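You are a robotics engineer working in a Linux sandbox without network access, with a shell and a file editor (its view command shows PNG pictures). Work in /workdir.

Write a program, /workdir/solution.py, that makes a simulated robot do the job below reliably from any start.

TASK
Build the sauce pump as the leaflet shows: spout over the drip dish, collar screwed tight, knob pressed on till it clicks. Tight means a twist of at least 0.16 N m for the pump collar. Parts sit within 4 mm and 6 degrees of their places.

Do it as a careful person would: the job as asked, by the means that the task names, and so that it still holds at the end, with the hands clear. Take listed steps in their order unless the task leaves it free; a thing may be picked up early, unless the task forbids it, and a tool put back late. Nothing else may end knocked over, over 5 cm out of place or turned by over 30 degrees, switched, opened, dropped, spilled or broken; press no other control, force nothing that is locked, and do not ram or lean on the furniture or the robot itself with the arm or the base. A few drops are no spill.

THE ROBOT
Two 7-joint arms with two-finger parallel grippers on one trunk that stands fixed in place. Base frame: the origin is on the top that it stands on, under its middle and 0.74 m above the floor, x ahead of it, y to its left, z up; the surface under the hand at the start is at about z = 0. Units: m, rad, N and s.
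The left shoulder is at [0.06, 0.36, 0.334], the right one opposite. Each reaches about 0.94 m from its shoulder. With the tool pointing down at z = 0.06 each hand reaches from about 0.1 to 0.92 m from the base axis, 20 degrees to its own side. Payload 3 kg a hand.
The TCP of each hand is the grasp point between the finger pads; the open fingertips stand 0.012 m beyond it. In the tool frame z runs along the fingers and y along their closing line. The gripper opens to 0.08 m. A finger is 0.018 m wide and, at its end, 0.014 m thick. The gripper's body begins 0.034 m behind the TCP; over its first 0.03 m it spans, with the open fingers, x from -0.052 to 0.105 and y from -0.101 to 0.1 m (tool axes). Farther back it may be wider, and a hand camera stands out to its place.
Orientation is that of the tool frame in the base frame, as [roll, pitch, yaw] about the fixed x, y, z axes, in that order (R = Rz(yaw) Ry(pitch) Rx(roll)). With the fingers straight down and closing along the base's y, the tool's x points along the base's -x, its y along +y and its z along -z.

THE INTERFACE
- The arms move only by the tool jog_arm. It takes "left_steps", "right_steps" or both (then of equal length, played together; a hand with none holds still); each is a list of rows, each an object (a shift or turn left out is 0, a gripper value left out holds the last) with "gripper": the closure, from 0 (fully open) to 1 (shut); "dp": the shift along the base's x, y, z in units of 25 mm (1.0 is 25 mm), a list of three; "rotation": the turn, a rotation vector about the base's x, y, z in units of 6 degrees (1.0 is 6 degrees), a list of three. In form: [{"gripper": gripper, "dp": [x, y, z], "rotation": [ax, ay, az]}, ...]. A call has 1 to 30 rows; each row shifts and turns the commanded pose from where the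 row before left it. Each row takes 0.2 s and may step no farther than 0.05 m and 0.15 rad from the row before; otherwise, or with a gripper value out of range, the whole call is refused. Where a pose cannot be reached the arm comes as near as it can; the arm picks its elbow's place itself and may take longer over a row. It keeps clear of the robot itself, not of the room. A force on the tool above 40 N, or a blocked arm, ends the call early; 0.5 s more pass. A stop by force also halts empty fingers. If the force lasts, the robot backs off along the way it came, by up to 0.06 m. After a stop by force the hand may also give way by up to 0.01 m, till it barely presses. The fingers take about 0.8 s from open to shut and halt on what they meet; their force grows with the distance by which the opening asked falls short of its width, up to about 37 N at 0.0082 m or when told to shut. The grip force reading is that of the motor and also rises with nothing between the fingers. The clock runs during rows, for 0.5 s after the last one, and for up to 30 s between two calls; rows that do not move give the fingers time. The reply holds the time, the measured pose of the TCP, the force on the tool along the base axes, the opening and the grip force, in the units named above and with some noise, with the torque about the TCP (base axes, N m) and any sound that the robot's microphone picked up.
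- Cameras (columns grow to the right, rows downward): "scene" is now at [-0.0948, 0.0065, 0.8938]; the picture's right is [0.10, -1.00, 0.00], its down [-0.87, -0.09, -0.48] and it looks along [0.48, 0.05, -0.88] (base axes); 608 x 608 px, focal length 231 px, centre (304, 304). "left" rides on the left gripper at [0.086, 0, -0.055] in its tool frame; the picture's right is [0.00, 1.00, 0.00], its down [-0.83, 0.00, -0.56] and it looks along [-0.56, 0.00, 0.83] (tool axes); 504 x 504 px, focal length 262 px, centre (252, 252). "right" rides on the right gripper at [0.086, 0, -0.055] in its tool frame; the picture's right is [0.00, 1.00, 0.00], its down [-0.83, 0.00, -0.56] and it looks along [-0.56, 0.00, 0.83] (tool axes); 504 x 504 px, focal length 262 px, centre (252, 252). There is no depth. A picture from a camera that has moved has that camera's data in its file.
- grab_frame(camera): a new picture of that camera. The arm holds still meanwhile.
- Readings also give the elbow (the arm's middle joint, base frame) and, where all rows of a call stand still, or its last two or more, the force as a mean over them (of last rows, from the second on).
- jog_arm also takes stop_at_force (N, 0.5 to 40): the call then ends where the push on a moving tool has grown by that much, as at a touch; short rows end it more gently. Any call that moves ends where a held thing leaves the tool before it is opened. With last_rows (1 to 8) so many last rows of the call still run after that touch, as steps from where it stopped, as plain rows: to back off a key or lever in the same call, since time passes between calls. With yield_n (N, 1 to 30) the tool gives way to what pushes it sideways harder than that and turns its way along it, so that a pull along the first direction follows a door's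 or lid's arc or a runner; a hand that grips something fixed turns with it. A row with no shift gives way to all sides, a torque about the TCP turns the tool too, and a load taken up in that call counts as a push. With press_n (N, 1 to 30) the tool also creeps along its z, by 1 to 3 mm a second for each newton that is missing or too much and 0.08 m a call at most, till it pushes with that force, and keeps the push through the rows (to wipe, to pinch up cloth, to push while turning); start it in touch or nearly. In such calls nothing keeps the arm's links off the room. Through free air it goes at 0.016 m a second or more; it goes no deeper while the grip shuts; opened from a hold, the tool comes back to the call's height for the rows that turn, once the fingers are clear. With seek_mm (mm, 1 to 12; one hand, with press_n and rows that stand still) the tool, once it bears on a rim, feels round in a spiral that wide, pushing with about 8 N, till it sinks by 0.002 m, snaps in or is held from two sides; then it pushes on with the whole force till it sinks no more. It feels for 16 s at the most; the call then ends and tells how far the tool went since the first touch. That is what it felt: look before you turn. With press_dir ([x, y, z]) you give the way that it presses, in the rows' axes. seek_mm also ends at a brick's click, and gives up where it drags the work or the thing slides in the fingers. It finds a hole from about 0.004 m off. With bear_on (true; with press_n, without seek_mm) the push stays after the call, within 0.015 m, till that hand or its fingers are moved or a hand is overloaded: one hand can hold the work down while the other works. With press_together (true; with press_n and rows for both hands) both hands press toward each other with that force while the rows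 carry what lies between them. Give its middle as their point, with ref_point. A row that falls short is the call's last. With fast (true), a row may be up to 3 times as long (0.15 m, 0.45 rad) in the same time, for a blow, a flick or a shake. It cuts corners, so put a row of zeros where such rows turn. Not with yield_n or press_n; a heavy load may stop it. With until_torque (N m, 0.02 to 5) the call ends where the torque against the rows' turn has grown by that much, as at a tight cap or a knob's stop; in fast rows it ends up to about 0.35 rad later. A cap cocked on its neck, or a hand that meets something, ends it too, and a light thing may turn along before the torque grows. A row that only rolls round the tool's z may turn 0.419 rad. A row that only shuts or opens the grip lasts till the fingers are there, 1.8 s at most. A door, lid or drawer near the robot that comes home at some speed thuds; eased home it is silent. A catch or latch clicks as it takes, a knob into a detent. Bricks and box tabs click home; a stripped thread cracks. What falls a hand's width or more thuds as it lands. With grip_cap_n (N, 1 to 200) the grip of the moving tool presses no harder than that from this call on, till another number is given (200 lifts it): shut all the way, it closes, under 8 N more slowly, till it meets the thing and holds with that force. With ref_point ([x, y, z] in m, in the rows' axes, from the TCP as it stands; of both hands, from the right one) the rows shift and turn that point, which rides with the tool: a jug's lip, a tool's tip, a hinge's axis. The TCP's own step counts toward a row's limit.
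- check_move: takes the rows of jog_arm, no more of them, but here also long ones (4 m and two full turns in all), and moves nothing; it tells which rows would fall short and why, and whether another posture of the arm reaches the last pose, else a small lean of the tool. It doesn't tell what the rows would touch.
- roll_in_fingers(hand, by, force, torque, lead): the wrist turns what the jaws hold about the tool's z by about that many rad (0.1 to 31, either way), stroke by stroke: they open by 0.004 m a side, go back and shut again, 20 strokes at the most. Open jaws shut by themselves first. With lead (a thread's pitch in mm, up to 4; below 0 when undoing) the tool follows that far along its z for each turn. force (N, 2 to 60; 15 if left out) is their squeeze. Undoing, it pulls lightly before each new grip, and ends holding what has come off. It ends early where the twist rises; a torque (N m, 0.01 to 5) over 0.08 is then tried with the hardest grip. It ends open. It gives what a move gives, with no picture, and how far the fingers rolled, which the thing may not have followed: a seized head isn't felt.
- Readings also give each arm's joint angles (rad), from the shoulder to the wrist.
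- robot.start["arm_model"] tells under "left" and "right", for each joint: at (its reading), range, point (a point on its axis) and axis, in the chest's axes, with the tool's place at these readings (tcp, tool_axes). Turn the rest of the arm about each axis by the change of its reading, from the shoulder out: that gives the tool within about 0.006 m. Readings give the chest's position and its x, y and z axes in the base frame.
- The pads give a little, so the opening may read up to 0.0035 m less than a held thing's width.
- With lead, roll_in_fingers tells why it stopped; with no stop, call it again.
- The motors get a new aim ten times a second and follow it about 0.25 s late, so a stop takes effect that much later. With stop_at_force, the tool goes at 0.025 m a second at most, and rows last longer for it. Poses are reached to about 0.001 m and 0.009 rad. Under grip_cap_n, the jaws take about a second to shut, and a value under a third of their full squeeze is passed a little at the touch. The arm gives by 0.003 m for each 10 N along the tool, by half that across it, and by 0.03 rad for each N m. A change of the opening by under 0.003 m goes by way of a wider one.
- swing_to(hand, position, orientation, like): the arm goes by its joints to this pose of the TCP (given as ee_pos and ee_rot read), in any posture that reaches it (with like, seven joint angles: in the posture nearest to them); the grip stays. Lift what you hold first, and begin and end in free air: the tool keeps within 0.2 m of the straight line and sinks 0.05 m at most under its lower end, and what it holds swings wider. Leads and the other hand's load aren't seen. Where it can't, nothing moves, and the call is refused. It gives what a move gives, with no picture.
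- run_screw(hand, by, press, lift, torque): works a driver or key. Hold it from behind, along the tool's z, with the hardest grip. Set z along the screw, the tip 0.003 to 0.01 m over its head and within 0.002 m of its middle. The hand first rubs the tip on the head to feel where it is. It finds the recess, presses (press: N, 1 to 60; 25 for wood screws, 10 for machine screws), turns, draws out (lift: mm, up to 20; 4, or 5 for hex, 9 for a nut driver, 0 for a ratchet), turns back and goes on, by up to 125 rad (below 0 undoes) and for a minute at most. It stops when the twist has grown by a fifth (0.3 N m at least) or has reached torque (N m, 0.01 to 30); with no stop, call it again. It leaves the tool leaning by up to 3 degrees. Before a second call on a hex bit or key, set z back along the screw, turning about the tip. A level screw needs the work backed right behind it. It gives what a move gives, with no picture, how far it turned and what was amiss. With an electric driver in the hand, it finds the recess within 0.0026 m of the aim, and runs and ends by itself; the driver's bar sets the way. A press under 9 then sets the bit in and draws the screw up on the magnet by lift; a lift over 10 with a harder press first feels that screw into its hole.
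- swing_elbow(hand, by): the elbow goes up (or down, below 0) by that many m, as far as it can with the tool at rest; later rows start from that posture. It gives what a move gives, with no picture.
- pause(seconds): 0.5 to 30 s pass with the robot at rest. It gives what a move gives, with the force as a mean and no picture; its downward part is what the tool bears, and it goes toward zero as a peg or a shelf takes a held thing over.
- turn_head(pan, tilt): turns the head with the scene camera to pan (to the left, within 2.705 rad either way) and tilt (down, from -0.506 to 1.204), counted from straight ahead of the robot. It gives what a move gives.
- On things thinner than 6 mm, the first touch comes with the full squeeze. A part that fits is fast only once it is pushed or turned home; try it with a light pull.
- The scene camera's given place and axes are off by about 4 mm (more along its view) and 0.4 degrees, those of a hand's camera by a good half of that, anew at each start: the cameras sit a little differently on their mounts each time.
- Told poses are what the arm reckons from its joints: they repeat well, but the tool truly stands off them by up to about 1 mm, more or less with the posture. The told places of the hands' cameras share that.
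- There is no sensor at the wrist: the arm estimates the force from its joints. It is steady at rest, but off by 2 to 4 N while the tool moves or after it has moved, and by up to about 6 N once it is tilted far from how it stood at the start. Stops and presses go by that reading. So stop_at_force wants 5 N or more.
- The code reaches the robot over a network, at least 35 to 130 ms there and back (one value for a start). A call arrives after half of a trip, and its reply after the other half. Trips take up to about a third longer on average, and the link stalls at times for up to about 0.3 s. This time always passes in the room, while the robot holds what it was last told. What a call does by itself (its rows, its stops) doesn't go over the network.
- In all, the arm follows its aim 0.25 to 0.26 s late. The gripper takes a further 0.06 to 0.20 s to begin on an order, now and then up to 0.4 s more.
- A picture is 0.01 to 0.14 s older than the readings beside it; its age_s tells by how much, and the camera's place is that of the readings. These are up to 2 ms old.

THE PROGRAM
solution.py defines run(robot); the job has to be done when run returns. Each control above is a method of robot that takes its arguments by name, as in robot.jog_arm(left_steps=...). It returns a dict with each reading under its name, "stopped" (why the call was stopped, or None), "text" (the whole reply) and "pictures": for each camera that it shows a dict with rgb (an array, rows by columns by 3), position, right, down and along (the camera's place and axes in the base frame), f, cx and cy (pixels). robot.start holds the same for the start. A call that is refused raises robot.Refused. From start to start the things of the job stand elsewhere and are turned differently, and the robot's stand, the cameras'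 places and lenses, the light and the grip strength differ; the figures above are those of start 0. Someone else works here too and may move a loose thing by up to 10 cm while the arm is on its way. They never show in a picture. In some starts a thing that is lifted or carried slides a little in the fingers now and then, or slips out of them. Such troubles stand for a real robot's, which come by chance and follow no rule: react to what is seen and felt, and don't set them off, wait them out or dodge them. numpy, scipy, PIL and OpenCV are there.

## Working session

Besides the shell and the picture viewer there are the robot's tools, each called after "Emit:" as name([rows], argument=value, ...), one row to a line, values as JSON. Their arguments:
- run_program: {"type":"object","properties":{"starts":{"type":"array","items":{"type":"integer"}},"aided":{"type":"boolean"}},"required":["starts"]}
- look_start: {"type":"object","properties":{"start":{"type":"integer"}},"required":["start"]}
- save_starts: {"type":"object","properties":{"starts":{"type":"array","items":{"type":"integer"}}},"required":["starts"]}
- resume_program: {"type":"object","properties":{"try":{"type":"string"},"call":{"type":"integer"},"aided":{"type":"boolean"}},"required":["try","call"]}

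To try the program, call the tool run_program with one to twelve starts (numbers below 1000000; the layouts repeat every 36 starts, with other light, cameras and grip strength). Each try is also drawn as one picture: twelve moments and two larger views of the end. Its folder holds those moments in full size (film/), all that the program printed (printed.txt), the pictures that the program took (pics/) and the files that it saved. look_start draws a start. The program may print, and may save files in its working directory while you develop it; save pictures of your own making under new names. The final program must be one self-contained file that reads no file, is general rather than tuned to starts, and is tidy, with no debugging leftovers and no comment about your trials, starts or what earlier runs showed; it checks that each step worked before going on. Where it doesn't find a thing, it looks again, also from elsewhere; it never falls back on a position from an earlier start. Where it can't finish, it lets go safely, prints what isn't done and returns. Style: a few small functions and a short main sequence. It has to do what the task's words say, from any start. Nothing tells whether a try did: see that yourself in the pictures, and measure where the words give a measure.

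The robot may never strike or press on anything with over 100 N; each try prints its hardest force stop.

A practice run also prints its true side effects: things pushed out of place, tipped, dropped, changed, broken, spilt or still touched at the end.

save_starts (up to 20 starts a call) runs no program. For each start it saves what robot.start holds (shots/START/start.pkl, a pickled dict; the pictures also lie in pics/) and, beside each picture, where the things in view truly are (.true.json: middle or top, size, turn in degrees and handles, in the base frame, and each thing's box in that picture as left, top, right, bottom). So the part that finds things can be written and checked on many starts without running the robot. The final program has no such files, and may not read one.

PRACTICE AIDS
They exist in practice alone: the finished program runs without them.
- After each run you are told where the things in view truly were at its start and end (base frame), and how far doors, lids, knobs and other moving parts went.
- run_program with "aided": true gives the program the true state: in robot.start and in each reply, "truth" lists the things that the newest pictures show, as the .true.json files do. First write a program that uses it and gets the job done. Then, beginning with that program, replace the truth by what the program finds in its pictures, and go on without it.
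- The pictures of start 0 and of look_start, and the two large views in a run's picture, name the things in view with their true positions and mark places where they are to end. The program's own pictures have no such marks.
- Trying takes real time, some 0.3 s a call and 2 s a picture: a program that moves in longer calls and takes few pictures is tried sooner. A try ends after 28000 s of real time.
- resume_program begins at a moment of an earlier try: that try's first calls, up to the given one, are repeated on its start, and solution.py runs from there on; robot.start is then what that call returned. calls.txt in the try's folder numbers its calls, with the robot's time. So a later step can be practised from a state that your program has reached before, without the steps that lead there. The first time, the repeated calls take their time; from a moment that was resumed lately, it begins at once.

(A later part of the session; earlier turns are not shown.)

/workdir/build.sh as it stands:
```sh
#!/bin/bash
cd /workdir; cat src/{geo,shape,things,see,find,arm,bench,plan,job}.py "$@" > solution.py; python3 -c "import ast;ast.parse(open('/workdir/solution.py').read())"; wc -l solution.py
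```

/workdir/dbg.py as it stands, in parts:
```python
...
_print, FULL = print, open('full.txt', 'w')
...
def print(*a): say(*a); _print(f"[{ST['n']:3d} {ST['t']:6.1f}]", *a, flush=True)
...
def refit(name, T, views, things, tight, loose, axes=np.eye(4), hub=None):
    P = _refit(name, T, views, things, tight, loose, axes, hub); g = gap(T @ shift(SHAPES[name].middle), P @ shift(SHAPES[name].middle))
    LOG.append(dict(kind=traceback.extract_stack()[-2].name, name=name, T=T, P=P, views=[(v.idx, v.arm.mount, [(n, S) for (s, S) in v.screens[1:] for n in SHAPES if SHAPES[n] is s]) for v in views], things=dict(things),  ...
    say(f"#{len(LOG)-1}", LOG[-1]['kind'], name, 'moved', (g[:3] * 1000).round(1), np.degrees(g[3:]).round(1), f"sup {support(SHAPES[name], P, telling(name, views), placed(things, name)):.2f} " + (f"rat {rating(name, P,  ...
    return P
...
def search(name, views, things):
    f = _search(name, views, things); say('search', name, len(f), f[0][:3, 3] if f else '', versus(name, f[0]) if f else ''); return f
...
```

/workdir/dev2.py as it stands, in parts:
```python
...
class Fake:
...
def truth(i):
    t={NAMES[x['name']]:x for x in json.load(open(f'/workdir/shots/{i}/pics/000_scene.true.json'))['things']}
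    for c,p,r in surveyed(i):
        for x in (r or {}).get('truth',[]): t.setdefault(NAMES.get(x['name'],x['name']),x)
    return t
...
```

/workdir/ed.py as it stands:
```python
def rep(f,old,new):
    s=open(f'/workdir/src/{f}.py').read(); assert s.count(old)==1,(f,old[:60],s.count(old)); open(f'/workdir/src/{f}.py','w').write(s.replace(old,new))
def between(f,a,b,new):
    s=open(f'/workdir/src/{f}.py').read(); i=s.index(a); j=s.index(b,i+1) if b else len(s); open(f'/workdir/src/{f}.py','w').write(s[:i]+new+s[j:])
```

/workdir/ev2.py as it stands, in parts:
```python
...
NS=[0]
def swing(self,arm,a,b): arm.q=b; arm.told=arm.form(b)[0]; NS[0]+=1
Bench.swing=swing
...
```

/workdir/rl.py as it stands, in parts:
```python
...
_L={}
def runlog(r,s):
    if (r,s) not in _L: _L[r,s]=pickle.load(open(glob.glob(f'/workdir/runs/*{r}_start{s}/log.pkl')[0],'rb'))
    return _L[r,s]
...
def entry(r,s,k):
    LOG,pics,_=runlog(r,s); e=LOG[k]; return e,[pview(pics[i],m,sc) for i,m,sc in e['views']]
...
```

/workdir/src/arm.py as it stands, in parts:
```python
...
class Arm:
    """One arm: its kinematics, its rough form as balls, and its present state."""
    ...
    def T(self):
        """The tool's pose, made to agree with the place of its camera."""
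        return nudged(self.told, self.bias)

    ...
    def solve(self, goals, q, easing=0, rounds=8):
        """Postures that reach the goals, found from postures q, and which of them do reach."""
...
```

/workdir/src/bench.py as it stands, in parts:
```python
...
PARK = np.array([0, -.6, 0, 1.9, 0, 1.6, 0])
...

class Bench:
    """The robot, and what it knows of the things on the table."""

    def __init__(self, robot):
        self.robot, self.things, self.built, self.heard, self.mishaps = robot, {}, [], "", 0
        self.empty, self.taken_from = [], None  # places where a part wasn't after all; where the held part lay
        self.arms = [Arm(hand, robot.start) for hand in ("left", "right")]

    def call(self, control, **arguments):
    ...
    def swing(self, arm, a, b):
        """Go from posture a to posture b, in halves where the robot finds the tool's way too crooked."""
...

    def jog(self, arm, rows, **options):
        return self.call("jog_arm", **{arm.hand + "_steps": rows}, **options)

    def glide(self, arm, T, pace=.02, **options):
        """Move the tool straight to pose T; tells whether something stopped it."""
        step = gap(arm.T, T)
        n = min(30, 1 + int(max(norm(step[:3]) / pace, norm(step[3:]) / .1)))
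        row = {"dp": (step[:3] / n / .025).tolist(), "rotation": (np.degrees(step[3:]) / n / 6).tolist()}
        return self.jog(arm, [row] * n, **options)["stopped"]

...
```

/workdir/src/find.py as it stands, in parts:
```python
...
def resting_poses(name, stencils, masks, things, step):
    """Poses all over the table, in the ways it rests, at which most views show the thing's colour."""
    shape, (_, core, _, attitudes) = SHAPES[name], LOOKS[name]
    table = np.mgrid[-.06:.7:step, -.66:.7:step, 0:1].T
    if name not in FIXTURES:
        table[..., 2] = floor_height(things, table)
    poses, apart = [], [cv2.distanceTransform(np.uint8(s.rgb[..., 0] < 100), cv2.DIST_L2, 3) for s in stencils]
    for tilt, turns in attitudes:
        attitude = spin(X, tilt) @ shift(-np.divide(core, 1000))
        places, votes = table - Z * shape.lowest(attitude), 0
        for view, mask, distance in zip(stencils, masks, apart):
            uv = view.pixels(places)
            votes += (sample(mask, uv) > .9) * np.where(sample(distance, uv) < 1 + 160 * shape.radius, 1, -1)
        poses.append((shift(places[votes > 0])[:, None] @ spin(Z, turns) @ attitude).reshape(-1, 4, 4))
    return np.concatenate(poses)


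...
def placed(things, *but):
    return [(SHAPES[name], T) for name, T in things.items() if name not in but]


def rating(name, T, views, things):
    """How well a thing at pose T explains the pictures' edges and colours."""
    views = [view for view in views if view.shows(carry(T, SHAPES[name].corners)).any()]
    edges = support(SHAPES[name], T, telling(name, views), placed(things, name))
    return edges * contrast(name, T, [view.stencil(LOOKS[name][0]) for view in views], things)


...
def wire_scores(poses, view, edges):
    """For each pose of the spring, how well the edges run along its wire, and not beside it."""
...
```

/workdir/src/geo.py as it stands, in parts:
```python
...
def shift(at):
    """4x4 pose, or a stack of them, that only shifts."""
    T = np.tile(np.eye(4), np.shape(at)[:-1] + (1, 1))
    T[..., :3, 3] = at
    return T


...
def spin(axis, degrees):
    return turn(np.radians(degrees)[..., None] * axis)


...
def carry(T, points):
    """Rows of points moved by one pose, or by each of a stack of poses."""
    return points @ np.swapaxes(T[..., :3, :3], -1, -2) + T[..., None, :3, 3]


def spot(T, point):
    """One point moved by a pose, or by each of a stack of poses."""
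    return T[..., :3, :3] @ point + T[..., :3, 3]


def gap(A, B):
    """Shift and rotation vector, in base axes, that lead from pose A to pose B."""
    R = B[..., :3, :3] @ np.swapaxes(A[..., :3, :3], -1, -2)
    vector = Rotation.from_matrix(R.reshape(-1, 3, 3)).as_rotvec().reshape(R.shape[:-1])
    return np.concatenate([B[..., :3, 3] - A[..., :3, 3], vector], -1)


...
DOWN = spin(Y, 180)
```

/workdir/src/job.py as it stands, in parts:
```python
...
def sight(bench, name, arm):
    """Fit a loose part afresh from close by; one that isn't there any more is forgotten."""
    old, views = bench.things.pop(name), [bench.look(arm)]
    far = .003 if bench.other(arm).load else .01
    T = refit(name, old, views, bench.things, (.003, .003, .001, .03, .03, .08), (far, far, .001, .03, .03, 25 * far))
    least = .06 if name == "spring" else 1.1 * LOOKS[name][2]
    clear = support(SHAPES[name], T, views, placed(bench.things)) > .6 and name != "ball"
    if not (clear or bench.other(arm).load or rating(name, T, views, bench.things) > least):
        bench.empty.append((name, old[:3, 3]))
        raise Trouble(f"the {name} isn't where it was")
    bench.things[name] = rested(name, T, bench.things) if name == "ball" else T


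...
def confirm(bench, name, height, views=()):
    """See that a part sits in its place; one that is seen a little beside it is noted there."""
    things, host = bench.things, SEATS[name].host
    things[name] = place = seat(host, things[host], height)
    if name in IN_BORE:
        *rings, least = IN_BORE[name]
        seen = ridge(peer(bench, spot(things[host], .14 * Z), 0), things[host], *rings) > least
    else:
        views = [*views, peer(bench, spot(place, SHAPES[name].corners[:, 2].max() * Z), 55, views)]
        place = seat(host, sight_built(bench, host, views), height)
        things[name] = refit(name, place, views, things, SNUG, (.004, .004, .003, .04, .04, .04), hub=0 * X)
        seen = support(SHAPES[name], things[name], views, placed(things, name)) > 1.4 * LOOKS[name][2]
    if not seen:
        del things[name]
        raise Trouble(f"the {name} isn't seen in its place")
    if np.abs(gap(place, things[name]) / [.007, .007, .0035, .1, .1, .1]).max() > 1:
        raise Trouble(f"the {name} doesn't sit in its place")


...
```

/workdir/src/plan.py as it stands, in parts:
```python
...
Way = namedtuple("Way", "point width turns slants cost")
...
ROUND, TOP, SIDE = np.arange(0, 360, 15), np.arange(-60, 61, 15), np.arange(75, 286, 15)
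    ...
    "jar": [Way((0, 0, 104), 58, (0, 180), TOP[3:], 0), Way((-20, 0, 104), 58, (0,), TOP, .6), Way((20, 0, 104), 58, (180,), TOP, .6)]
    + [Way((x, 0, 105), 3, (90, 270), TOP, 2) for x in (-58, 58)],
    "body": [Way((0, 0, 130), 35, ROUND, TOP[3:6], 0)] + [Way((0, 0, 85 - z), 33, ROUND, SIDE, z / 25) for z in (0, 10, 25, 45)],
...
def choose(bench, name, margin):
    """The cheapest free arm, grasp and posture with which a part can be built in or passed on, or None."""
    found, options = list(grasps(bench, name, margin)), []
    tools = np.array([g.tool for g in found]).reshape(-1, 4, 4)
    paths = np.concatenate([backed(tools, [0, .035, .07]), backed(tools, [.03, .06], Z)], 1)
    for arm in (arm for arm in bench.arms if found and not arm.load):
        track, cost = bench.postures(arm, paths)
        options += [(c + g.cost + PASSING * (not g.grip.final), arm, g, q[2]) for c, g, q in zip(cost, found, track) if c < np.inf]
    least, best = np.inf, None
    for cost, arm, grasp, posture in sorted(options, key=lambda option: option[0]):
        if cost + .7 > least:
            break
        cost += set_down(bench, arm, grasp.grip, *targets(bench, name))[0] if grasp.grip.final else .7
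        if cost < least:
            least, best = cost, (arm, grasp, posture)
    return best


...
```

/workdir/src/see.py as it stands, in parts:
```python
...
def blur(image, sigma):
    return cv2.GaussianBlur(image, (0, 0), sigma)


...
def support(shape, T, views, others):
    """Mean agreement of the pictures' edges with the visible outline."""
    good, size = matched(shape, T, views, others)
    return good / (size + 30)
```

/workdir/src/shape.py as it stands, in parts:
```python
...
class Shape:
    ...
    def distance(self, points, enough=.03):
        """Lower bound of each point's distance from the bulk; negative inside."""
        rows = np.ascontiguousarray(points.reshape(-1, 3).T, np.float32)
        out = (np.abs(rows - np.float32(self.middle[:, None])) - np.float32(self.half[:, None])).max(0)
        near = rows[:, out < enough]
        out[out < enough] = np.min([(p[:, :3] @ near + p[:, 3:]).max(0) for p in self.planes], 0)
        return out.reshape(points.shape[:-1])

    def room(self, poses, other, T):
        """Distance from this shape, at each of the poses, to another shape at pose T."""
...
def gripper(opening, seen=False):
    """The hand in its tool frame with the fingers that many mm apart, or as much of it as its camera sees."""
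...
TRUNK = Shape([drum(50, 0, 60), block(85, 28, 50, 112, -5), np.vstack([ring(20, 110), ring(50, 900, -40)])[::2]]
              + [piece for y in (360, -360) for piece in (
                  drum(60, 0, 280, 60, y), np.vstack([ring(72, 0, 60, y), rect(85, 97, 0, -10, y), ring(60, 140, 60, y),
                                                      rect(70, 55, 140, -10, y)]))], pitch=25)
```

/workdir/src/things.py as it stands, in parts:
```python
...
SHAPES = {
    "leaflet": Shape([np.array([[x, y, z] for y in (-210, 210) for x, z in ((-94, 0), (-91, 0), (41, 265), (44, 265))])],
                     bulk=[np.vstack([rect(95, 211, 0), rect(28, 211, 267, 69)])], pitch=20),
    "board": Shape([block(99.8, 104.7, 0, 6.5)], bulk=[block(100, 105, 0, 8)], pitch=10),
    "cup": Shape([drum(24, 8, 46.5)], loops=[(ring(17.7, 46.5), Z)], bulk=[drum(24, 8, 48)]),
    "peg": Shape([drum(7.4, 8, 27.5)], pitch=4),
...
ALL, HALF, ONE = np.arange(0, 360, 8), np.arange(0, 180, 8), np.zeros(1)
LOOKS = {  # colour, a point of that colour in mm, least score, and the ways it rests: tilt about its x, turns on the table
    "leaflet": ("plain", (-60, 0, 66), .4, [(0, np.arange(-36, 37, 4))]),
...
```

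View /workdir/shots/17/pics/000_scene.png

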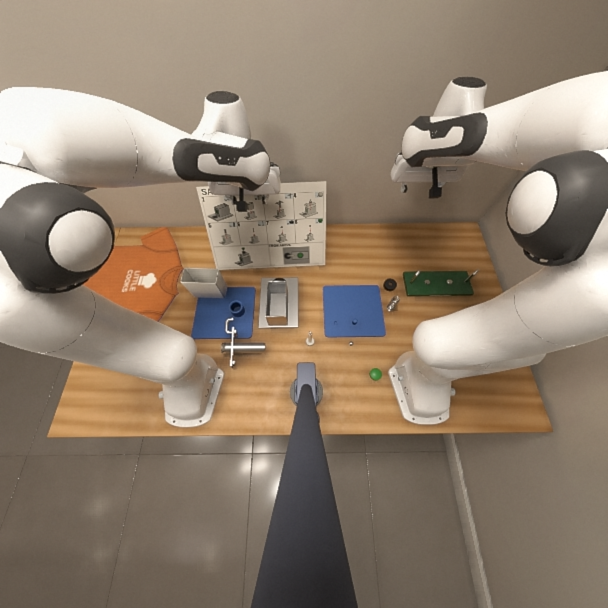

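```bash
cd /workdir && W=200 ./lg 034 125 285 9999 "sight knob|L jog [0-9] \[|choose" | head -24; grep -n "^ *209\|^ *216\|^ *290" runs/034_start125/calls.txt | cut -c1-600; cat > t31.py <<'E'
exec(open('rl.py').read())
import re
LOG,pics,_=runlog('034','125')
txt=open('runs/034_start125/full.txt').read().splitlines()
arm=Arm('left',Fake(17).start); oth=Arm('right',Fake(17).start)
for i,l in enumerate(txt):
    m=re.search(r'#(\d+) sight knob',l)
    if not m: continue
    e,V=entry('034','125',int(m.group(1))); T=V[0].tool.copy()
    for l2 in txt[i+1:i+3]:
        p=re.search(r'-> \[(.*?)\]',l2)
        if not p: continue
        T[:3,3]=np.array(p.group(1).split(),float)/1000
        sk=carry(T,gripper(56).skin); d=TRUNK.distance(sk,.2); k=d.argmin()
        print(m.group(1),T[:3,3],'room',gripper(56).room(T[None],TRUNK,np.eye(4)),'at tool',gripper(56).skin[k],'world',sk[k],'x',T[:3,0].round(2))
E
python3 t31.py
```

```text
[285 615.1] choose knob 0.003 0.8s ('left', 'axis', array([-0.43, -0.3 , -0.85]), 'open', 56, 'final', 2.59)
[288 621.1] #68 sight knob moved [1.1 -0.4 0.5] [1. -0.4 0.] sup 0.74 rat 0.67 | err [1. 0.4 0.4] tilt 0.7/0 yaw -1/33.0
[289 622.6] L jog 1 [-5.3 -5.2 -12.3] {saf 15} -> [78.2 -204. 70.5] w56.0 F [-1.2 -0.3 0.9] 
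[290 623.5] L jog 3 [-23.2 -14.8 -47.5] {saf 10} -> [75.5 -205.6 63.3] w56.0 F [-1.5 0. 1.9] 
[292 627.9] L jog 4 [29.4 19.3 60.5] {saf 20} -> [104.4 -186.7 123.3] w67.0 F [-3. -1. -0.5] 
[316 661.6] choose knob 0.003 0.9s ('left', 'axis', array([-0.38, -0.32, -0.87]), 'open', 56, 'final', 1.86)
[320 669.0] #69 sight knob moved [1.6 -0.4 0.4] [-0.4 0.2 -0.] sup 0.77 rat 0.70 | err [1. 0.5 -0.] tilt 0.4/0 yaw 2/33.0
[321 670.5] L jog 1 [-3.2 -4.1 -13.] {saf 15} -> [76.3 -201.7 69.9] w56.0 F [-1.7 -0.3 1.] 
[322 672.3] L jog 3 [-21.4 -17. -47.3] {saf 10} -> [64.6 -210.6 44.7] w56.0 F [-0.8 0. 1.1] 
[324 676.7] L jog 4 [27.1 22.7 60.4] {saf 20} -> [91.6 -187.4 104.5] w67.0 F [-2.4 -0.4 0.1] 
[352 711.3] choose knob 0.003 0.8s ('left', 'axis', array([-0.46, -0.51, -0.73]), 'open', 56, 'final', 4.37)
[357 721.4] #70 sight knob moved [0.1 -1.7 -0.2] [-0.6 0.4 0.] sup 0.94 rat 0.91 | err [0.2 -0.3 -0.3] tilt 1.6/0 yaw -11/33.0
[358 723.0] L jog 1 [-7.5 -8.1 -12.2] {saf 15} -> [80.3 -190.6 61.2] w56.0 F [-1.7 0.1 1.5] 
[359 725.8] L jog 3 [-25.9 -28.5 -39.2] {saf 10} -> [54.5 -219.1 21.4] w56.0 F [-1.5 -0.8 1.4] 
[362 730.2] L jog 4 [0. 0. 60.] {saf 25} -> [53.8 -218.9 81.4] w36.8 F [-0.3 0.8 -1.] 
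[367 739.1] L jog 2 [-29.3 17.1 -0.] {saf 15} -> [290.4 93.7 257.9] w36.8 F [0.1 0.4 0.] 
[370 743.5] L jog 1 [0.8 0.1 0.] {saf 15} -> [288.7 93.7 238.2] w36.8 F [-2.1 1.6 0.6] 
[374 753.0] L jog 4 [42.9 -25.2 49.3] {saf 20} -> [331.9 69.2 270.7] w47.8 F [-2.7 1.8 -0.5] 
209:209 507.0 s jog_arm
216:216 521.2 s swing_to
290:290 631.0 s swing_to
65 [ 0.0776 -0.2016  0.0706] room [0.0301] at tool [-0.009  0.042  0.012] world [ 0.0913 -0.2436  0.0648] x [ 0.7   0.51 -0.5 ]
65 [ 0.0697 -0.2074  0.0542] room [0.0211] at tool [-0.009  0.042  0.012] world [ 0.0834 -0.2494  0.0484] x [ 0.7   0.51 -0.5 ]
66 [ 0.075  -0.2004  0.0714] room [0.0302] at tool [ 0.045  -0.092  -0.1158] world [ 0.0885 -0.067   0.1483] x [ 0.66  0.56 -0.5 ]
66 [ 0.0627 -0.213   0.0389] room [0.0139] at tool [-0.009  0.042  0.012] world [ 0.0795 -0.2539  0.0334] x [ 0.66  0.56 -0.5 ]
67 [ 0.0683 -0.1954  0.0698] room [0.0217] at tool [-0.069  0.092 -0.112] world [ 0.0451 -0.0497  0.133 ] x [-0.42 -0.76  0.5 ]
67 [ 0.0636 -0.203   0.0539] room [0.0172] at tool [-0.069   0.092  -0.1312] world [ 0.0452 -0.049   0.1337] x [-0.42 -0.76  0.5 ]
68 [ 0.0782 -0.204   0.0705] room [0.0296] at tool [-0.009  0.042  0.012] world [ 0.0892 -0.247   0.0659] x [ 0.72  0.45 -0.52]
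68 [ 0.0755 -0.2056  0.0633] room [0.0302] at tool [-0.009  0.042  0.012] world [ 0.0865 -0.2486  0.0587] x [ 0.72  0.45 -0.52]
69 [ 0.0763 -0.2017  0.0699] room [0.03] at tool [-0.009  0.042  0.012] world [ 0.092  -0.243   0.0641] x [ 0.68  0.55 -0.49]
69 [ 0.0646 -0.2106  0.0447] room [0.0153] at tool [-0.009  0.042  0.012] world [ 0.0803 -0.2519  0.0389] x [ 0.68  0.55 -0.49]
70 [ 0.0803 -0.1906  0.0612] room [0.0135] at tool [-0.0576  0.092  -0.112 ] world [ 0.0891 -0.0415  0.1061] x [-0.47 -0.56  0.68]
70 [ 0.0545 -0.2191  0.0214] room [0.0099] at tool [ 0.009 -0.042  0.012] world [ 0.0765 -0.2577  0.0177] x [-0.47 -0.56  0.68]
```

```bash
cd /workdir && sed -n 200,210p runs/034_start125/calls.txt; cat exp.py | head -30; cat > t32.py <<'E'
exec(open('rl.py').read())
e,V=entry('034','125',65); print(repr(e['P'])); 
E
python3 t32.py; cat > exp.py <<'E'


def run(robot):
    arm = Arm("left", dict(pickle.load(open('/workdir/shots/17/start.pkl','rb')), **{k: v for k, v in robot.start.items() if k.startswith('left_')})) if 0 else None
    _print(robot.start['text'])
    rows = [{"dp": [-22.6/75, -17.3/75, -48.1/75]}] * 3
    _print('CHECK', robot.check_move(left_steps=rows)['text'])
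    r = robot.jog_arm(left_steps=rows, stop_at_force=10); _print('JOG', r['text'])
    goal = np.array([77.6-22.6, -201.6-17.3, 70.6-48.1]) / 1000
    for k in range(3):
        rest = (goal - np.array(r['left_ee_pos'])) / .025
        _print('REST', rest * 25)
        rows = [{"dp": (rest / 2).tolist()}] * 2
        _print('CHECK', robot.check_move(left_steps=rows)['text'])
        r = robot.jog_arm(left_steps=rows, **({'stop_at_force': 10} if k < 2 else {})); _print('JOG', r['text'])
    robot.grab_frame(camera='scene')
E
./build.sh dbg.py exp.py
```

```text
200 488.9 s swing_to
201 489.1 s grab_frame
202 494.6 s swing_to
203 497.6 s swing_to
204 497.7 s grab_frame
205 499.0 s jog_arm
206 500.6 s jog_arm
207 501.7 s jog_arm
208 505.1 s jog_arm
209 507.0 s jog_arm
210 509.3 s swing_to

def run(robot):
    b = Bench(robot); _truth(robot.start)
    LG, _, states = pickle.load(open('/workdir/runs/028_start92/log.pkl','rb'))
    b.things.update(states[-1][3]); b.things['spring']=shift([.128,-.009,.0128])@spin(Z,84)@spin(X,90); b.built += PARTS[:3]
    for arm, m in zip(b.arms, states[-1][4]): arm.mount = m
    try:
        dislodge(b, 'spring')
        b.mishaps = 1; take_stock(b, "spring"); print([bool(choose(b, "spring", m)) for m in MARGINS[:3]])
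    except BaseException: print(traceback.format_exc())
    pickle.dump((LOG, ST['pics'], ST.get('states')), open('log.pkl', 'wb'))
array([[ 0.9936, -0.1132, -0.0059,  0.0542],
       [ 0.1133,  0.9935,  0.0068, -0.2198],
       [ 0.0051, -0.0075,  1.    ,  0.0004],
       [ 0.    ,  0.    ,  0.    ,  1.    ]])
1590 solution.py
```

Emit:
resume_program(try="034_start125", call=205, aided=true)

```text
start 125: the program ran to its end; ended at 500 s after 9 calls; force stops 0; side effects: none; picture: runs/035_start125/film.png
truly, at the start (base frame, m): pump stand middle [0.316, 0.095, 0.05], turned 90.0 degrees; sauce jar middle [0.363, 0.349, 0.066], turned 177.0 degrees; pump body middle [0.163, 0.205, 0.03], turned 67.0 degrees; pump spring middle [0.289, -0.305, 0.038], turned 147.0 degrees; pump plunger middle [0.166, -0.014, 0.052], turned 108.0 degrees; pump collar middle [0.38, -0.315, 0.009], turned 172.0 degrees; pump knob middle [0.053, -0.22, 0.015], turned 33.0 degrees; pump leaflet middle [0.562, 0.135, 0.133], turned -88.0 degrees; press base middle [0.382, -0.49, 0.051], turned -90.0 degrees; pump jar board middle [0.282, 0.29, 0.024], turned -90.0 degrees; pump parts board middle [0.282, -0.17, 0.014], turned -90.0 degrees
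truly, at the end (base frame, m): pump stand middle [0.316, 0.095, 0.05], turned 90.0 degrees; sauce jar middle [0.287, 0.095, 0.073], turned 89.0 degrees; pump body middle [0.308, 0.095, 0.097], turned 90.0 degrees; pump plunger middle [0.288, 0.095, 0.162], turned 29.0 degrees; pump collar middle [0.287, 0.095, 0.163], turned 102.0 degrees; pump knob middle [0.053, -0.22, 0.015], turned 33.0 degrees; pump parts board middle [0.282, -0.17, 0.014], turned -90.0 degrees; press base middle [0.382, -0.49, 0.051], turned -90.0 degrees
1.0, 0.0, 0.0], [0.0, 1.0, 0.0], [0.0, 0.0, 1.0]]
head pan, tilt: [0.038, 1.203]
REST [-14.5 -10.9 -31. ]
CHECK left hand would fall short: row 1, 2 (row 1: the arm would meet the robot's body; short by 0.018 m and 0.0 rad; no clear posture reaches the last pose from here; it does with the tool turned by [-0.244, 0.052, 0.087] rad about the base axes)
JOG t: 499.3
left_ee_pos: [0.0695, -0.2079, 0.0535]
left_ee_rot: [3.131, 0.517, 0.632]
left_ft_force: [-0.2, 0.7, 0.9]
left_ft_torque: [0.0, -0.09, 0.22]
left_grip_width: 0.0563
left_grasp_force: 0.1
left_joint angles: [0.63, 0.768, 0.78, 2.286, -0.18, 0.094, -1.122]
left_elbow: [0.2371, 0.1591, 0.52]
left hand out of reach, approached as far as the arm can: row 1 (row 1: the arm would meet the robot's body; short by 0.018 m and 0.0 rad)
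right_ee_pos: [0.4323, -0.3599, 0.644]
right_ee_rot: [3.142, 0.243, 3.14]
right_ft_force: [0.5, -1.4, 1.3]
right_ft_torque: [0.2, -0.01, 0.01]
right_grip_width: 0.0777
right_grasp_force: 0.0
right_joint angles: [-0.009, -0.6, 0.005, 1.901, 0.005, 1.599, -0.003]
right_elbow: [-0.0508, -0.359, 0.6411]
left joints allow a turn about the tool's z of: [0.0, -1.571]
chest position: [-0.0, 0.0, 0.3342]
chest axes: [[1.0, 0.0, 0.0], [0.0, 1.0, 0.0], [0.0, 0.0, 1.0]]
head pan, tilt: [0.038, 1.203]
REST [-14.5 -11.  -31. ]
CHECK left hand would fall short: row 1, 2 (row 1: the arm would meet the robot's body; short by 0.018 m and 0.0 rad; no clear posture reaches the last pose from here; it does with the tool turned by [-0.244, 0.052, 0.087] rad about the base axes)
JOG t: 500.2
left_ee_pos: [0.0695, -0.208, 0.0535]
left_ee_rot: [3.131, 0.517, 0.632]
left_ft_force: [-0.4, 1.0, 1.2]
left_ft_torque: [-0.08, -0.14, 0.2]
left_grip_width: 0.0563
left_grasp_force: 0.0
left_joint angles: [0.63, 0.768, 0.78, 2.286, -0.18, 0.094, -1.122]
left_elbow: [0.2371, 0.1591, 0.52]
left hand out of reach, approached as far as the arm can: row 1 (row 1: the arm would meet the robot's body; short by 0.018 m and 0.0 rad)
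right_ee_pos: [0.4323, -0.3599, 0.644]
right_ee_rot: [3.142, 0.243, 3.14]
right_ft_force: [0.8, -1.5, 0.9]
right_ft_torque: [0.22, 0.02, -0.01]
right_grip_width: 0.0777
right_grasp_force: 0.1
right_joint angles: [-0.009, -0.6, 0.005, 1.901, 0.005, 1.599, -0.003]
right_elbow: [-0.0508, -0.359, 0.6411]
left joints allow a turn about the tool's z of: [0.0, -1.571]
chest position: [-0.0, 0.0, 0.3342]
chest axes: [[1.0, 0.0, 0.0], [0.0, 1.0, 0.0], [0.0, 0.0, 1.0]]
head pan, tilt: [0.038, 1.203]
```

```bash
cd /workdir && cat > t33.py <<'E'
exec(open('rl.py').read())
G=[]
for k in range(65,71):
    e,V=entry('034','125',k); T=V[0].tool@shift(.07*Z); G.append(T)
pickle.dump(G,open('g125.pkl','wb'))
E
python3 t33.py; cat > exp.py <<'E'


def run(robot):
    start = dict(pickle.load(open('/workdir/shots/17/start.pkl','rb'))); start.update(robot.start)
    class R: pass
    r = R(); r.start = start
    b = Bench(r); b.robot = robot; L, Rr = b.arms
    G = pickle.load(open('/workdir/g125.pkl', 'rb'))
    def chk(arm, T, tag):
        step = gap(arm.T, T); t0 = time.time()
        rep = robot.check_move(**{arm.hand + '_steps': [{"dp": (step[:3] / .025).tolist(), "rotation": (np.degrees(step[3:]) / 6).tolist()}]})
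        print(tag, round(time.time() - t0, 1), rep['text'], [k for k in rep if k != 'text'] if tag == 'near0' else '')
    for i, T in enumerate(G): chk(L, T, f'near{i}')
    b.glide(L, L.T @ shift(-.1 * Z))
    b.things['unseen'] = np.eye(4)
    b.swing(L, L.q, L.solve((shift([.35, 0, .35]) @ DOWN)[None], L.q[None], rounds=30)[0][0])
    b.swing(L, L.q, PARK)
    for i, T in enumerate(G): chk(L, T, f'park{i}')
    for i, T in enumerate(G): chk(Rr, T, f'right{i}')
    for a in (0, 90, 180, 270): chk(L, shift([.3, .1, .03]) @ spin(Z, a) @ DOWN, f'free{a}')
    b.swing(Rr, Rr.q, Rr.solve((shift([.3, .05, .3]) @ DOWN)[None], Rr.q[None], rounds=30)[0][0])
    for a in (0, 90, 180, 270): chk(L, shift([.3, .1, .03]) @ spin(Z, a) @ DOWN, f'other{a}')
    chk(L, G[5], 'other g5')
E
./build.sh dbg.py exp.py
```

```text
1597 solution.py
```

Emit:
resume_program(try="034_start125", call=205, aided=true)

```text
start 125: the program ran to its end; ended at 511 s after 31 calls; force stops 0; side effects: none; picture: runs/036_start125/film.png
truly, at the start (base frame, m): pump stand middle [0.316, 0.095, 0.05], turned 90.0 degrees; sauce jar middle [0.363, 0.349, 0.066], turned 177.0 degrees; pump body middle [0.163, 0.205, 0.03], turned 67.0 degrees; pump spring middle [0.289, -0.305, 0.038], turned 147.0 degrees; pump plunger middle [0.166, -0.014, 0.052], turned 108.0 degrees; pump collar middle [0.38, -0.315, 0.009], turned 172.0 degrees; pump knob middle [0.053, -0.22, 0.015], turned 33.0 degrees; pump leaflet middle [0.562, 0.135, 0.133], turned -88.0 degrees; press base middle [0.382, -0.49, 0.051], turned -90.0 degrees; pump jar board middle [0.282, 0.29, 0.024], turned -90.0 degrees; pump parts board middle [0.282, -0.17, 0.014], turned -90.0 degrees
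truly, at the end (base frame, m): pump stand middle [0.316, 0.095, 0.05], turned 90.0 degrees; sauce jar middle [0.287, 0.095, 0.073], turned 89.0 degrees; pump body middle [0.308, 0.095, 0.097], turned 90.0 degrees; pump plunger middle [0.288, 0.095, 0.162], turned 29.0 degrees; pump collar middle [0.287, 0.095, 0.163], turned 102.0 degrees; pump knob middle [0.053, -0.22, 0.015], turned 33.0 degrees; pump leaflet middle [0.562, 0.135, 0.133], turned -88.0 degrees; pump parts board middle [0.282, -0.17, 0.014], turned -90.0 degrees; pump jar board middle [0.282, 0.29, 0.024], turned -90.0 degrees
obot's body; short by 0.29 m and 0.942 rad; no clear posture reaches the last pose from here; it does with the tool turned by [-0.349, -0.297, 0.262] rad about the base axes) 
[  3  506.9] right2 0.6 right hand would fall short: row 1 (row 1: the arm would meet the robot's body; short by 0.3 m and 0.524 rad; no clear posture reaches the last pose from here; it does with the tool turned by [-0.244, -0.052, 0.087] rad about the base axes) 
[  3  506.9] right3 0.7 right hand would fall short: row 1 (row 1: the arm would meet the robot's body; short by 0.269 m and 0.925 rad; no clear posture reaches the last pose from here) 
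[  3  506.9] right4 0.6 right hand would fall short: row 1 (row 1: the arm would meet the robot's body; short by 0.292 m and 0.977 rad; no clear posture reaches the last pose from here; it does with the tool turned by [-0.349, -0.279, 0.262] rad about the base axes) 
[  3  506.9] right5 0.8 right hand would fall short: row 1 (row 1: the arm would meet the robot's body; short by 0.258 m and 0.454 rad; another posture of the arm reaches the last pose) 
[  3  506.9] free0 0.3 every row is in reach 
[  3  506.9] free90 0.2 every row is in reach 
[  3  506.9] free180 0.2 every row is in reach 
[  3  506.9] free270 0.2 every row is in reach 
[  4  510.9] other0 0.6 left hand would fall short: row 1 (row 1: the arm would meet the other arm; short by 0.238 m and 0.087 rad; no clear posture reaches the last pose from here; it does with the tool turned by [0.0, 0.262, 0.0] rad about the base axes) 
[  4  510.9] other90 0.7 left hand would fall short: row 1 (row 1: the arm would meet the other arm; short by 0.252 m and 0.576 rad; no clear posture reaches the last pose from here; it does with the tool turned by [0.0, -0.262, 0.0] rad about the base axes) 
[  4  510.9] other180 0.8 left hand would fall short: row 1 (row 1: the arm would meet the other arm; short by 0.202 m and 0.925 rad; no clear posture reaches the last pose from here; it does with the tool turned by [-0.192, -0.192, 0.0] rad about the base axes) 
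[  4  510.9] other270 0.6 left hand would fall short: row 1 (row 1: the arm would meet the other arm; short by 0.225 m and 0.524 rad; no clear posture reaches the last pose from here; it does with the tool turned by [0.0, 0.262, 0.0] rad about the base axes) 
[  4  510.9] other g5 1.1 left hand would fall short: row 1 (row 1: the arm would meet the other arm; short by 0.643 m and 0.908 rad; another posture of the arm reaches the last pose)
```

```bash
cd /workdir && cat runs/036_start125/printed.txt | cut -c1-330
```

```text
[  0    0.0] near0 0.4 left hand would fall short: row 1 (row 1: the arm would meet the robot's body; short by 0.038 m and 0.0 rad; no clear posture reaches the last pose from here; it does with the tool turned by [-0.367, -0.262, 0.262] rad about the base axes) ['stopped', 'left hand would fall short', 'truth', 'pictures']
[  0    0.0] near1 0.3 left hand would fall short: row 1 (row 1: the arm would meet the robot's body; short by 0.03 m and 0.035 rad; no clear posture reaches the last pose from here; it does with the tool turned by [-0.175, -0.14, 0.14] rad about the base axes) 
[  0    0.0] near2 1.1 left hand would fall short: row 1 (row 1: the arm would meet the robot's body; short by 0.054 m and 2.653 rad; no clear posture reaches the last pose from here; it does with the tool turned by [-0.244, -0.052, 0.087] rad about the base axes) 
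[  0    0.0] near3 0.4 left hand would fall short: row 1 (row 1: the arm would meet the robot's body; short by 0.039 m and 0.052 rad; no clear posture reaches the last pose from here; it does with the tool turned by [-0.384, -0.244, 0.279] rad about the base axes) 
[  0    0.0] near4 0.5 left hand would fall short: row 1 (row 1: the arm would meet the robot's body; short by 0.036 m and 0.017 rad; no clear posture reaches the last pose from here; it does with the tool turned by [-0.244, 0.035, 0.087] rad about the base axes) 
[  0    0.0] near5 1.3 left hand would fall short: row 1 (row 1: the arm would meet the robot's body; short by 0.053 m and 2.81 rad; another posture of the arm reaches the last pose) 
[  3  506.9] park0 0.7 left hand would fall short: row 1 (row 1: the arm would meet the robot's body; short by 0.02 m and 0.052 rad; no clear posture reaches the last pose from here; it does with the tool turned by [-0.367, -0.262, 0.262] rad about the base axes) 
[  3  506.9] park1 0.8 left hand would fall short: row 1 (row 1: the arm would meet the robot's body; short by 0.014 m and 0.035 rad; no clear posture reaches the last pose from here; it does with the tool turned by [-0.175, -0.14, 0.14] rad about the base axes) 
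[  3  506.9] park2 0.7 left hand would fall short: row 1 (row 1: the arm would meet the robot's body; short by 0.029 m and 0.035 rad; no clear posture reaches the last pose from here; it does with the tool turned by [-0.244, -0.052, 0.087] rad about the base axes) 
[  3  506.9] park3 0.8 left hand would fall short: row 1 (row 1: the arm would meet the robot's body; short by 0.024 m and 0.07 rad; no clear posture reaches the last pose from here; it does with the tool turned by [-0.384, -0.244, 0.279] rad about the base axes) 
[  3  506.9] park4 0.7 left hand would fall short: row 1 (row 1: the arm would meet the robot's body; short by 0.017 m and 0.052 rad; no clear posture reaches the last pose from here; it does with the tool turned by [-0.244, 0.035, 0.087] rad about the base axes) 
[  3  506.9] park5 0.2 every row is in reach 
[  3  506.9] right0 0.6 right hand would fall short: row 1 (row 1: the arm would meet the robot's body; short by 0.282 m and 0.96 rad; no clear posture reaches the last pose from here) 
[  3  506.9] right1 0.7 right hand would fall short: row 1 (row 1: the arm would meet the robot's body; short by 0.29 m and 0.942 rad; no clear posture reaches the last pose from here; it does with the tool turned by [-0.349, -0.297, 0.262] rad about the base axes) 
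[  3  506.9] right2 0.6 right hand would fall short: row 1 (row 1: the arm would meet the robot's body; short by 0.3 m and 0.524 rad; no clear posture reaches the last pose from here; it does with the tool turned by [-0.244, -0.052, 0.087] rad about the base axes) 
[  3  506.9] right3 0.7 right hand would fall short: row 1 (row 1: the arm would meet the robot's body; short by 0.269 m and 0.925 rad; no clear posture reaches the last pose from here) 
[  3  506.9] right4 0.6 right hand would fall short: row 1 (row 1: the arm would meet the robot's body; short by 0.292 m and 0.977 rad; no clear posture reaches the last pose from here; it does with the tool turned by [-0.349, -0.279, 0.262] rad about the base axes) 
[  3  506.9] right5 0.8 right hand would fall short: row 1 (row 1: the arm would meet the robot's body; short by 0.258 m and 0.454 rad; another posture of the arm reaches the last pose) 
[  3  506.9] free0 0.3 every row is in reach 
[  3  506.9] free90 0.2 every row is in reach 
[  3  506.9] free180 0.2 every row is in reach 
[  3  506.9] free270 0.2 every row is in reach 
[  4  510.9] other0 0.6 left hand would fall short: row 1 (row 1: the arm would meet the other arm; short by 0.238 m and 0.087 rad; no clear posture reaches the last pose from here; it does with the tool turned by [0.0, 0.262, 0.0] rad about the base axes) 
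[  4  510.9] other90 0.7 left hand would fall short: row 1 (row 1: the arm would meet the other arm; short by 0.252 m and 0.576 rad; no clear posture reaches the last pose from here; it does with the tool turned by [0.0, -0.262, 0.0] rad about the base axes) 
[  4  510.9] other180 0.8 left hand would fall short: row 1 (row 1: the arm would meet the other arm; short by 0.202 m and 0.925 rad; no clear posture reaches the last pose from here; it does with the tool turned by [-0.192, -0.192, 0.0] rad about the base axes) 
[  4  510.9] other270 0.6 left hand would fall short: row 1 (row 1: the arm would meet the other arm; short by 0.225 m and 0.524 rad; no clear posture reaches the last pose from here; it does with the tool turned by [0.0, 0.262, 0.0] rad about the base axes) 
[  4  510.9] other g5 1.1 left hand would fall short: row 1 (row 1: the arm would meet the other arm; short by 0.643 m and 0.908 rad; another posture of the arm reaches the last pose) 
```

```bash
cd /workdir && cat > t34.py <<'E'
exec(open('rl.py').read())
import re
def wire(T,v): 
    return wire_scores(T@spin(Z,np.arange(0,360,5)),v,blur(v.edges,.7)).max()
for d in sorted(glob.glob('runs/02[3-9]_start*')+glob.glob('runs/03[0-4]_start*')):
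    if not os.path.exists(d+'/log.pkl'): continue
    r,s=re.match(r'runs/(\d+)_start(\d+)',d).groups()
    try: LOG,pics,_=runlog(r,s)
    except Exception as ex: continue
    for k,e in enumerate(LOG):
        if e['kind']!='sight' or e['name']!='spring': continue
        e,V=entry(r,s,k); W=e['things']; x=V[-1].truth.get('spring')
        f=lambda T:refit('spring',T,V,W,None,(.01,.01,.001,.03,.03,.25))
        P=f(e['T']); err=norm(spot(P,SHAPES['spring'].middle)-x['centre'])*1000 if x else -1
        fake=[f(shift(V[0].tool[:3,1]*[1,1,0]*dy+V[0].tool[:3,0]*[1,1,0]*dx)@e['T']) for dx,dy in((0,.065),(0,-.065),(.09,0))]
        print(r,s,k,'err',round(err,1),'wire',round(wire(P,V[0]),2),'rat',round(rating('spring',P,V,W),2),'| fake',[(round(float(wire(F,V[0])),2),round(float(rating('spring',F,V,W)),2)) for F in fake],flush=True)
    _L.clear()
E
python3 t34.py
```

```text
023 2 28 err 6.5 wire 0.16 rat 0.24 | fake [(0.01, 0.0), (0.04, 0.0), (0.01, 0.0)]
023 40 74 err 0.4 wire 0.14 rat 0.43 | fake [(0.02, 0.0), (0.04, 0.0), (0.02, -0.0)]
023 50 50 err 2.6 wire 0.15 rat 0.19 | fake [(0.02, 0.0), (0.01, 0.0), (0.01, 0.0)]
023 66 28 err 3.2 wire 0.22 rat 0.1 | fake [(-0.01, 0.0), (0.12, 0.0), (0.13, 0.04)]
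027 2 36 err 1.0 wire 0.18 rat 0.28 | fake [(0.01, 0.0), (0.04, 0.0), (0.03, 0.0)]
027 45 32 err 2.4 wire 0.16 rat 0.43 | fake [(0.03, 0.0), (0.03, 0.0), (0.02, 0.0)]
027 45 35 err 3.3 wire 0.17 rat 0.34 | fake [(0.03, 0.0), (0.04, 0.0), (0.06, 0.0)]
027 46 25 err 2.8 wire 0.2 rat 0.54 | fake [(0.01, 0.0), (0.02, 0.0), (0.04, 0.0)]
027 46 29 err 4.4 wire 0.14 rat 0.03 | fake [(0.07, 0.01), (0.07, 0.0), (0.09, 0.0)]
027 54 25 err 5.5 wire 0.14 rat 0.05 | fake [(0.03, 0.0), (0.03, 0.0), (0.07, 0.0)]
028 101 31 err 2.0 wire 0.19 rat 0.34 | fake [(0.03, 0.0), (0.1, 0.0), (0.04, 0.0)]
028 101 40 err 597.1 wire 0.11 rat 0.0 | fake [(0.04, 0.0), (0.04, 0.0), (0.03, 0.03)]
028 101 41 err 595.6 wire 0.04 rat 0.0 | fake [(0.05, 0.0), (0.04, 0.0), (0.04, 0.0)]
028 101 42 err 573.2 wire 0.07 rat -0.0 | fake [(0.02, 0.0), (0.05, 0.0), (0.02, 0.0)]
028 101 43 err 596.3 wire 0.1 rat 0.01 | fake [(0.02, 0.0), (0.03, 0.0), (0.05, 0.0)]
028 101 44 err 596.3 wire 0.11 rat 0.0 | fake [(0.04, 0.0), (0.01, 0.0), (0.04, -0.0)]
028 101 45 err 589.2 wire 0.09 rat 0.06 | fake [(0.04, 0.01), (0.02, 0.0), (0.04, 0.0)]
028 101 46 err 583.6 wire 0.05 rat 0.0 | fake [(0.04, 0.0), (0.04, 0.0), (0.02, 0.0)]
028 103 36 err 1.2 wire 0.16 rat 0.25 | fake [(0.02, 0.0), (0.02, 0.0), (0.09, 0.0)]
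028 77 67 err 0.4 wire 0.15 rat 0.32 | fake [(0.01, 0.0), (0.02, 0.0), (0.03, 0.0)]
028 80 28 err 5.2 wire 0.14 rat 0.32 | fake [(0.01, 0.0), (0.02, 0.0), (0.07, 0.0)]
028 85 28 err 3.3 wire 0.21 rat 0.41 | fake [(0.04, 0.0), (0.04, 0.0), (0.06, 0.0)]
028 85 32 err 8.9 wire 0.12 rat 0.18 | fake [(0.07, 0.0), (0.03, -0.0), (0.1, 0.0)]
028 88 29 err 3.5 wire 0.16 rat 0.48 | fake [(0.02, 0.0), (0.02, 0.0), (0.02, 0.0)]
028 92 27 err 2.6 wire 0.2 rat 0.48 | fake [(0.04, 0.0), (0.02, 0.0), (0.03, -0.0)]
028 92 30 err 4.2 wire 0.17 rat 0.27 | fake [(0.05, 0.0), (0.02, 0.0), (0.01, 0.0)]
028 94 55 err 5.2 wire 0.22 rat 0.43 | fake [(0.03, 0.0), (0.07, 0.0), (0.04, -0.0)]
032 92 0 err 3.5 wire 0.18 rat 0.34 | fake [(0.05, 0.0), (0.02, 0.0), (0.01, 0.0)]
034 108 30 err 0.7 wire 0.16 rat 0.44 | fake [(0.06, 0.0), (0.02, 0.0), (0.04, 0.0)]
034 109 28 err 1.0 wire 0.21 rat 0.46 | fake [(0.03, 0.0), (0.09, 0.0), (0.03, -0.0)]
034 114 28 err 1.7 wire 0.15 rat 0.46 | fake [(0.03, 0.0), (0.04, 0.0), (0.03, 0.0)]
034 119 80 err 3.3 wire 0.16 rat 0.31 | fake [(0.02, 0.0), (0.04, 0.0), (0.08, 0.0)]
034 120 28 err 5.2 wire 0.13 rat 0.12 | fake [(0.04, 0.0), (0.03, 0.0), (0.07, 0.0)]
034 123 28 err 1.3 wire 0.15 rat 0.07 | fake [(0.06, 0.0), (0.02, 0.0), (0.09, 0.0)]
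034 123 29 err 7.7 wire 0.13 rat 0.15 | fake [(0.06, 0.0), (0.04, 0.0), (0.05, 0.0)]
034 125 28 err 6.0 wire 0.14 rat 0.08 | fake [(0.07, 0.0), (0.02, 0.0), (0.08, 0.0)]
```

```bash
cd /workdir && cat > e1.py <<'E'
exec(open('ed.py').read())
rep('job','least = .06 if name','least = .04 if name')
rep('job','''        seen = support(SHAPES[name], things[name], views, placed(things, name)) > 1.4 * LOOKS[name][2]
''','''        seen = rating(name, things[name], views, things) > 1.05 * LOOKS[name][2]
''')
rep('bench','''    def jog(self, arm, rows, **options):''','''    def barred(self, arm, T):
        """Does the robot itself say that its body keeps the tool from pose T?"""
        answer = self.robot.check_move(**{arm.hand + "_steps": [row(gap(arm.T, T))]})["text"]
        return "no clear posture" in answer and "other arm" not in answer

    def jog(self, arm, rows, **options):''')
rep('bench','''        row = {"dp": (step[:3] / n / .025).tolist(), "rotation": (np.degrees(step[3:]) / n / 6).tolist()}
        return self.jog(arm, [row] * n, **options)["stopped"]''','''        return self.jog(arm, [row(step / n)] * n, **options)["stopped"]''')
rep('bench','''class Bench:''','''def row(step):
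    """A shift and a turn, in m and rad, as a row of the robot's steps."""
    return {"dp": (step[:3] / .025).tolist(), "rotation": (np.degrees(step[3:]) / 6).tolist()}


class Bench:''')
rep('plan','''        if cost < least:
''','''        if cost < least and not bench.barred(arm, grasp.tool):
''')
between('things','LOOKS = {',None,'''UPRIGHT = (0, 0, ONE)
LOOKS = {  # colour, a point of that colour in mm, least score, and the ways it rests: tilts about x and y, turns on the table
    "leaflet": ("plain", (-60, 0, 66), .4, [(0, 0, np.arange(-36, 37, 4))]),
    "board": ("blue", (0, 0, 8), .3, [(0, 0, HALF)]),
    "second board": ("blue", (0, 0, 8), .3, [(0, 0, HALF)]),
    "press": ("green", (0, 0, 15), .3, [(0, 0, HALF)]),
    "stand": ("plain", (0, 0, 70), .4, [(0, 0, ALL)]),
    "jar": ("plain", (0, 0, 60), .36, [(0, 0, HALF), (91, 0, ALL), (0, 91, ALL), (180, 0, HALF)]),
    "body": ("plain", (0, 0, 100), .33, [(0, 0, ALL), (83, 0, ALL), (-83, 0, ALL), (0, -66, ALL), (0, -143, ALL), (180, 0, ALL)]),
    "cup": ("blue", (0, 22, 46), .4, [UPRIGHT]),
    "knob": ("green", (0, 0, 18), .3, [UPRIGHT, (180, 0, ONE), (62, 0, ALL[::3]), (90, 0, ALL[::3])]),
    "collar": ("plain", (0, 0, 9), .36, [UPRIGHT, (180, 0, ONE), (90, 0, ALL[::2])]),
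    "plunger": ("plain", (0, 0, 8), .26, [UPRIGHT, (96, 0, ALL), (25, 0, ALL[::3]), (55, 0, ALL[::2])]),
    "spring": ("striped", (0, 0, 37), .17, [UPRIGHT, (90, 0, HALF), (25, 0, ALL[::3]), (55, 0, ALL[::2])]),
    "ball": ("plain", (0, 0, 8), .09, [UPRIGHT]),
    "peg": ("blue", (0, 0, 27), .42, [UPRIGHT]),
}
''')
rep('find','''    for tilt, turns in attitudes:
        attitude = spin(X, tilt) @''','''    for roll, pitch, turns in attitudes:
        attitude = spin(X, roll) @ spin(Y, pitch) @''')
rep('find','np.mgrid[-.06:.7:step, -.66:.7:step, 0:1]','np.mgrid[-.06:.7:step, -.66:.85:step, 0:1]')
rep('plan','''    + [Way((x, 0, 105), 3, (90, 270), TOP, 2) for x in (-58, 58)],''','''    + [Way((x, 0, 103), 58, (0, 180), TOP, 1.2) for x in (-45, 45)] + [Way((x, 0, 105), 3, (90, 270), TOP, 2) for x in (-58, 58)]
    + [Way((x, 0, 12), 55, (0, 180), SIDE, 0) for x in (-45, 0, 45)],''')
E
python3 e1.py; grep -n "LOOKS\[.*\]\[3\]" *.py src/*.py | head; sed -i 's/^def swing(self,arm,a,b)/Bench.barred=lambda *a: False\ndef swing(self,arm,a,b)/' ev2.py; grep -n "search jar\|Mishap\|=====" runs/034_start127/full.txt | head -40 | cut -c1-170;  grep -n "search jar\|Mishap\|=====" runs/034_start119/full.txt | head -40 | cut -c1-170
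```

```text
2:[  1    1.8] ===== install jar
22:[ 23   34.7] search jar 5 [0.3673 0.4743 0.0086] | err [-1.1 -0.1  0.1] tilt 0.6/0 yaw 81/171.0
40:[ 31   78.4] Mishap: the left hand was stopped in row 4 (left hand): the held thing left the tool; the commanded pose is now the measured one.
65:[ 50  109.5] Mishap: the jar doesn't keep its place.
84:[ 76  146.2] search jar 5 [0.37   0.4735 0.0085] | err [-1.8 -0.9 -0. ] tilt 0.4/0 yaw 82/171.0
103:[ 87  185.4] Mishap: the left arm was stopped: stopped (left hand): the held thing left the tool; the commanded pose is now the measured one.
124:[114  221.1] search jar 2 [0.4519 0.3828 0.0061] | err [-1.4 -0.4 -0.2] tilt 10.0/89 yaw 92/-179.0
137:[119  257.5] Mishap: the hand is blocked on its way to the jar.
157:[146  293.7] search jar 2 [0.452  0.3817 0.0057] | err [-1.4 -0.8 -0.6] tilt 9.8/89 yaw 92/-179.0
170:[151  326.4] Mishap: the hand is blocked on its way to the jar.
187:[175  359.3] search jar 3 [0.4517 0.387  0.0054] | err [-1.9 -1.8 -0.9] tilt 9.5/89 yaw 91/-179.0
202:[182  396.4] Mishap: the hand is blocked on its way to the jar.
223:[210  438.9] search jar 3 [0.4592 0.3916 0.0016] | err [-1.4 -1.   0.1] tilt 1.5/89 yaw 91/-179.0
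236:[215  470.6] Mishap: the hand is blocked on its way to the jar.
256:[242  513.5] search jar 1 [0.4616 0.3888 0.0014] | err [-0.6 -0.3 -0.1] tilt 1.5/89 yaw 91/-179.0
288:[264  578.0] ===== install body
447:[389  708.8] Mishap: the body doesn't go in.
459:[398  724.1] Mishap: the body isn't where it was.
649:[554  912.4] Mishap: the body doesn't go in.
726:[635 1064.5] Mishap: the body can't be found.
792:[705 1239.8] Mishap: the body can't be found.
2:[  1    1.8] ===== install jar
22:[ 23   34.8] search jar 5 [0.3099 0.4642 0.0083] | err [-1.2 -0.1 -0.2] tilt 0.3/0 yaw 17/107.0
40:[ 31   78.4] Mishap: the left hand was stopped in row 3 (left hand): the held thing left the tool; the commanded pose is now the measured one.
53:[ 41   99.7] Mishap: the fingers missed the jar.
75:[ 70  140.8] search jar 4 [0.2997 0.5086 0.0067] | err [-0.8  1.3 -0.4] tilt 7.7/8 yaw 24/115.0
91:[ 78  178.8] Mishap: the left hand was stopped in row 3 (left hand): the held thing left the tool; the commanded pose is now the measured one.
114:[107  226.4] search jar 11 [0.2637 0.5396 0.0265] | err [-0.5  1.3 -0. ] tilt 85.5/86 yaw -159/111.0
194:[164  330.4] Mishap: the jar doesn't go in.
219:[196  383.1] search jar 0  
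241:[219  443.1] search jar 0  
260:[239  498.8] search jar 0  
267:[239  498.8] Mishap: the jar can't be found.
289:[267  566.7] search jar 0  
311:[290  618.3] search jar 0  
333:[313  678.9] search jar 0  
340:[313  678.9] Mishap: the jar can't be found.
359:[338  745.2] search jar 0  
382:[362  802.8] search jar 0  
406:[387  863.4] search jar 1 [0.2202 0.6726 0.0003] | err [-3.1  8.3 -4.8] tilt 8.5/4 yaw 19/111.0
441:[411  941.8] ===== install body
481:[446 1011.3] ===== install ball
508:[470 1051.2] ===== install spring
537:[495 1103.4] ===== install plunger
568:[521 1155.5] ===== install collar
602:[548 1203.8] ===== tighten collar
```

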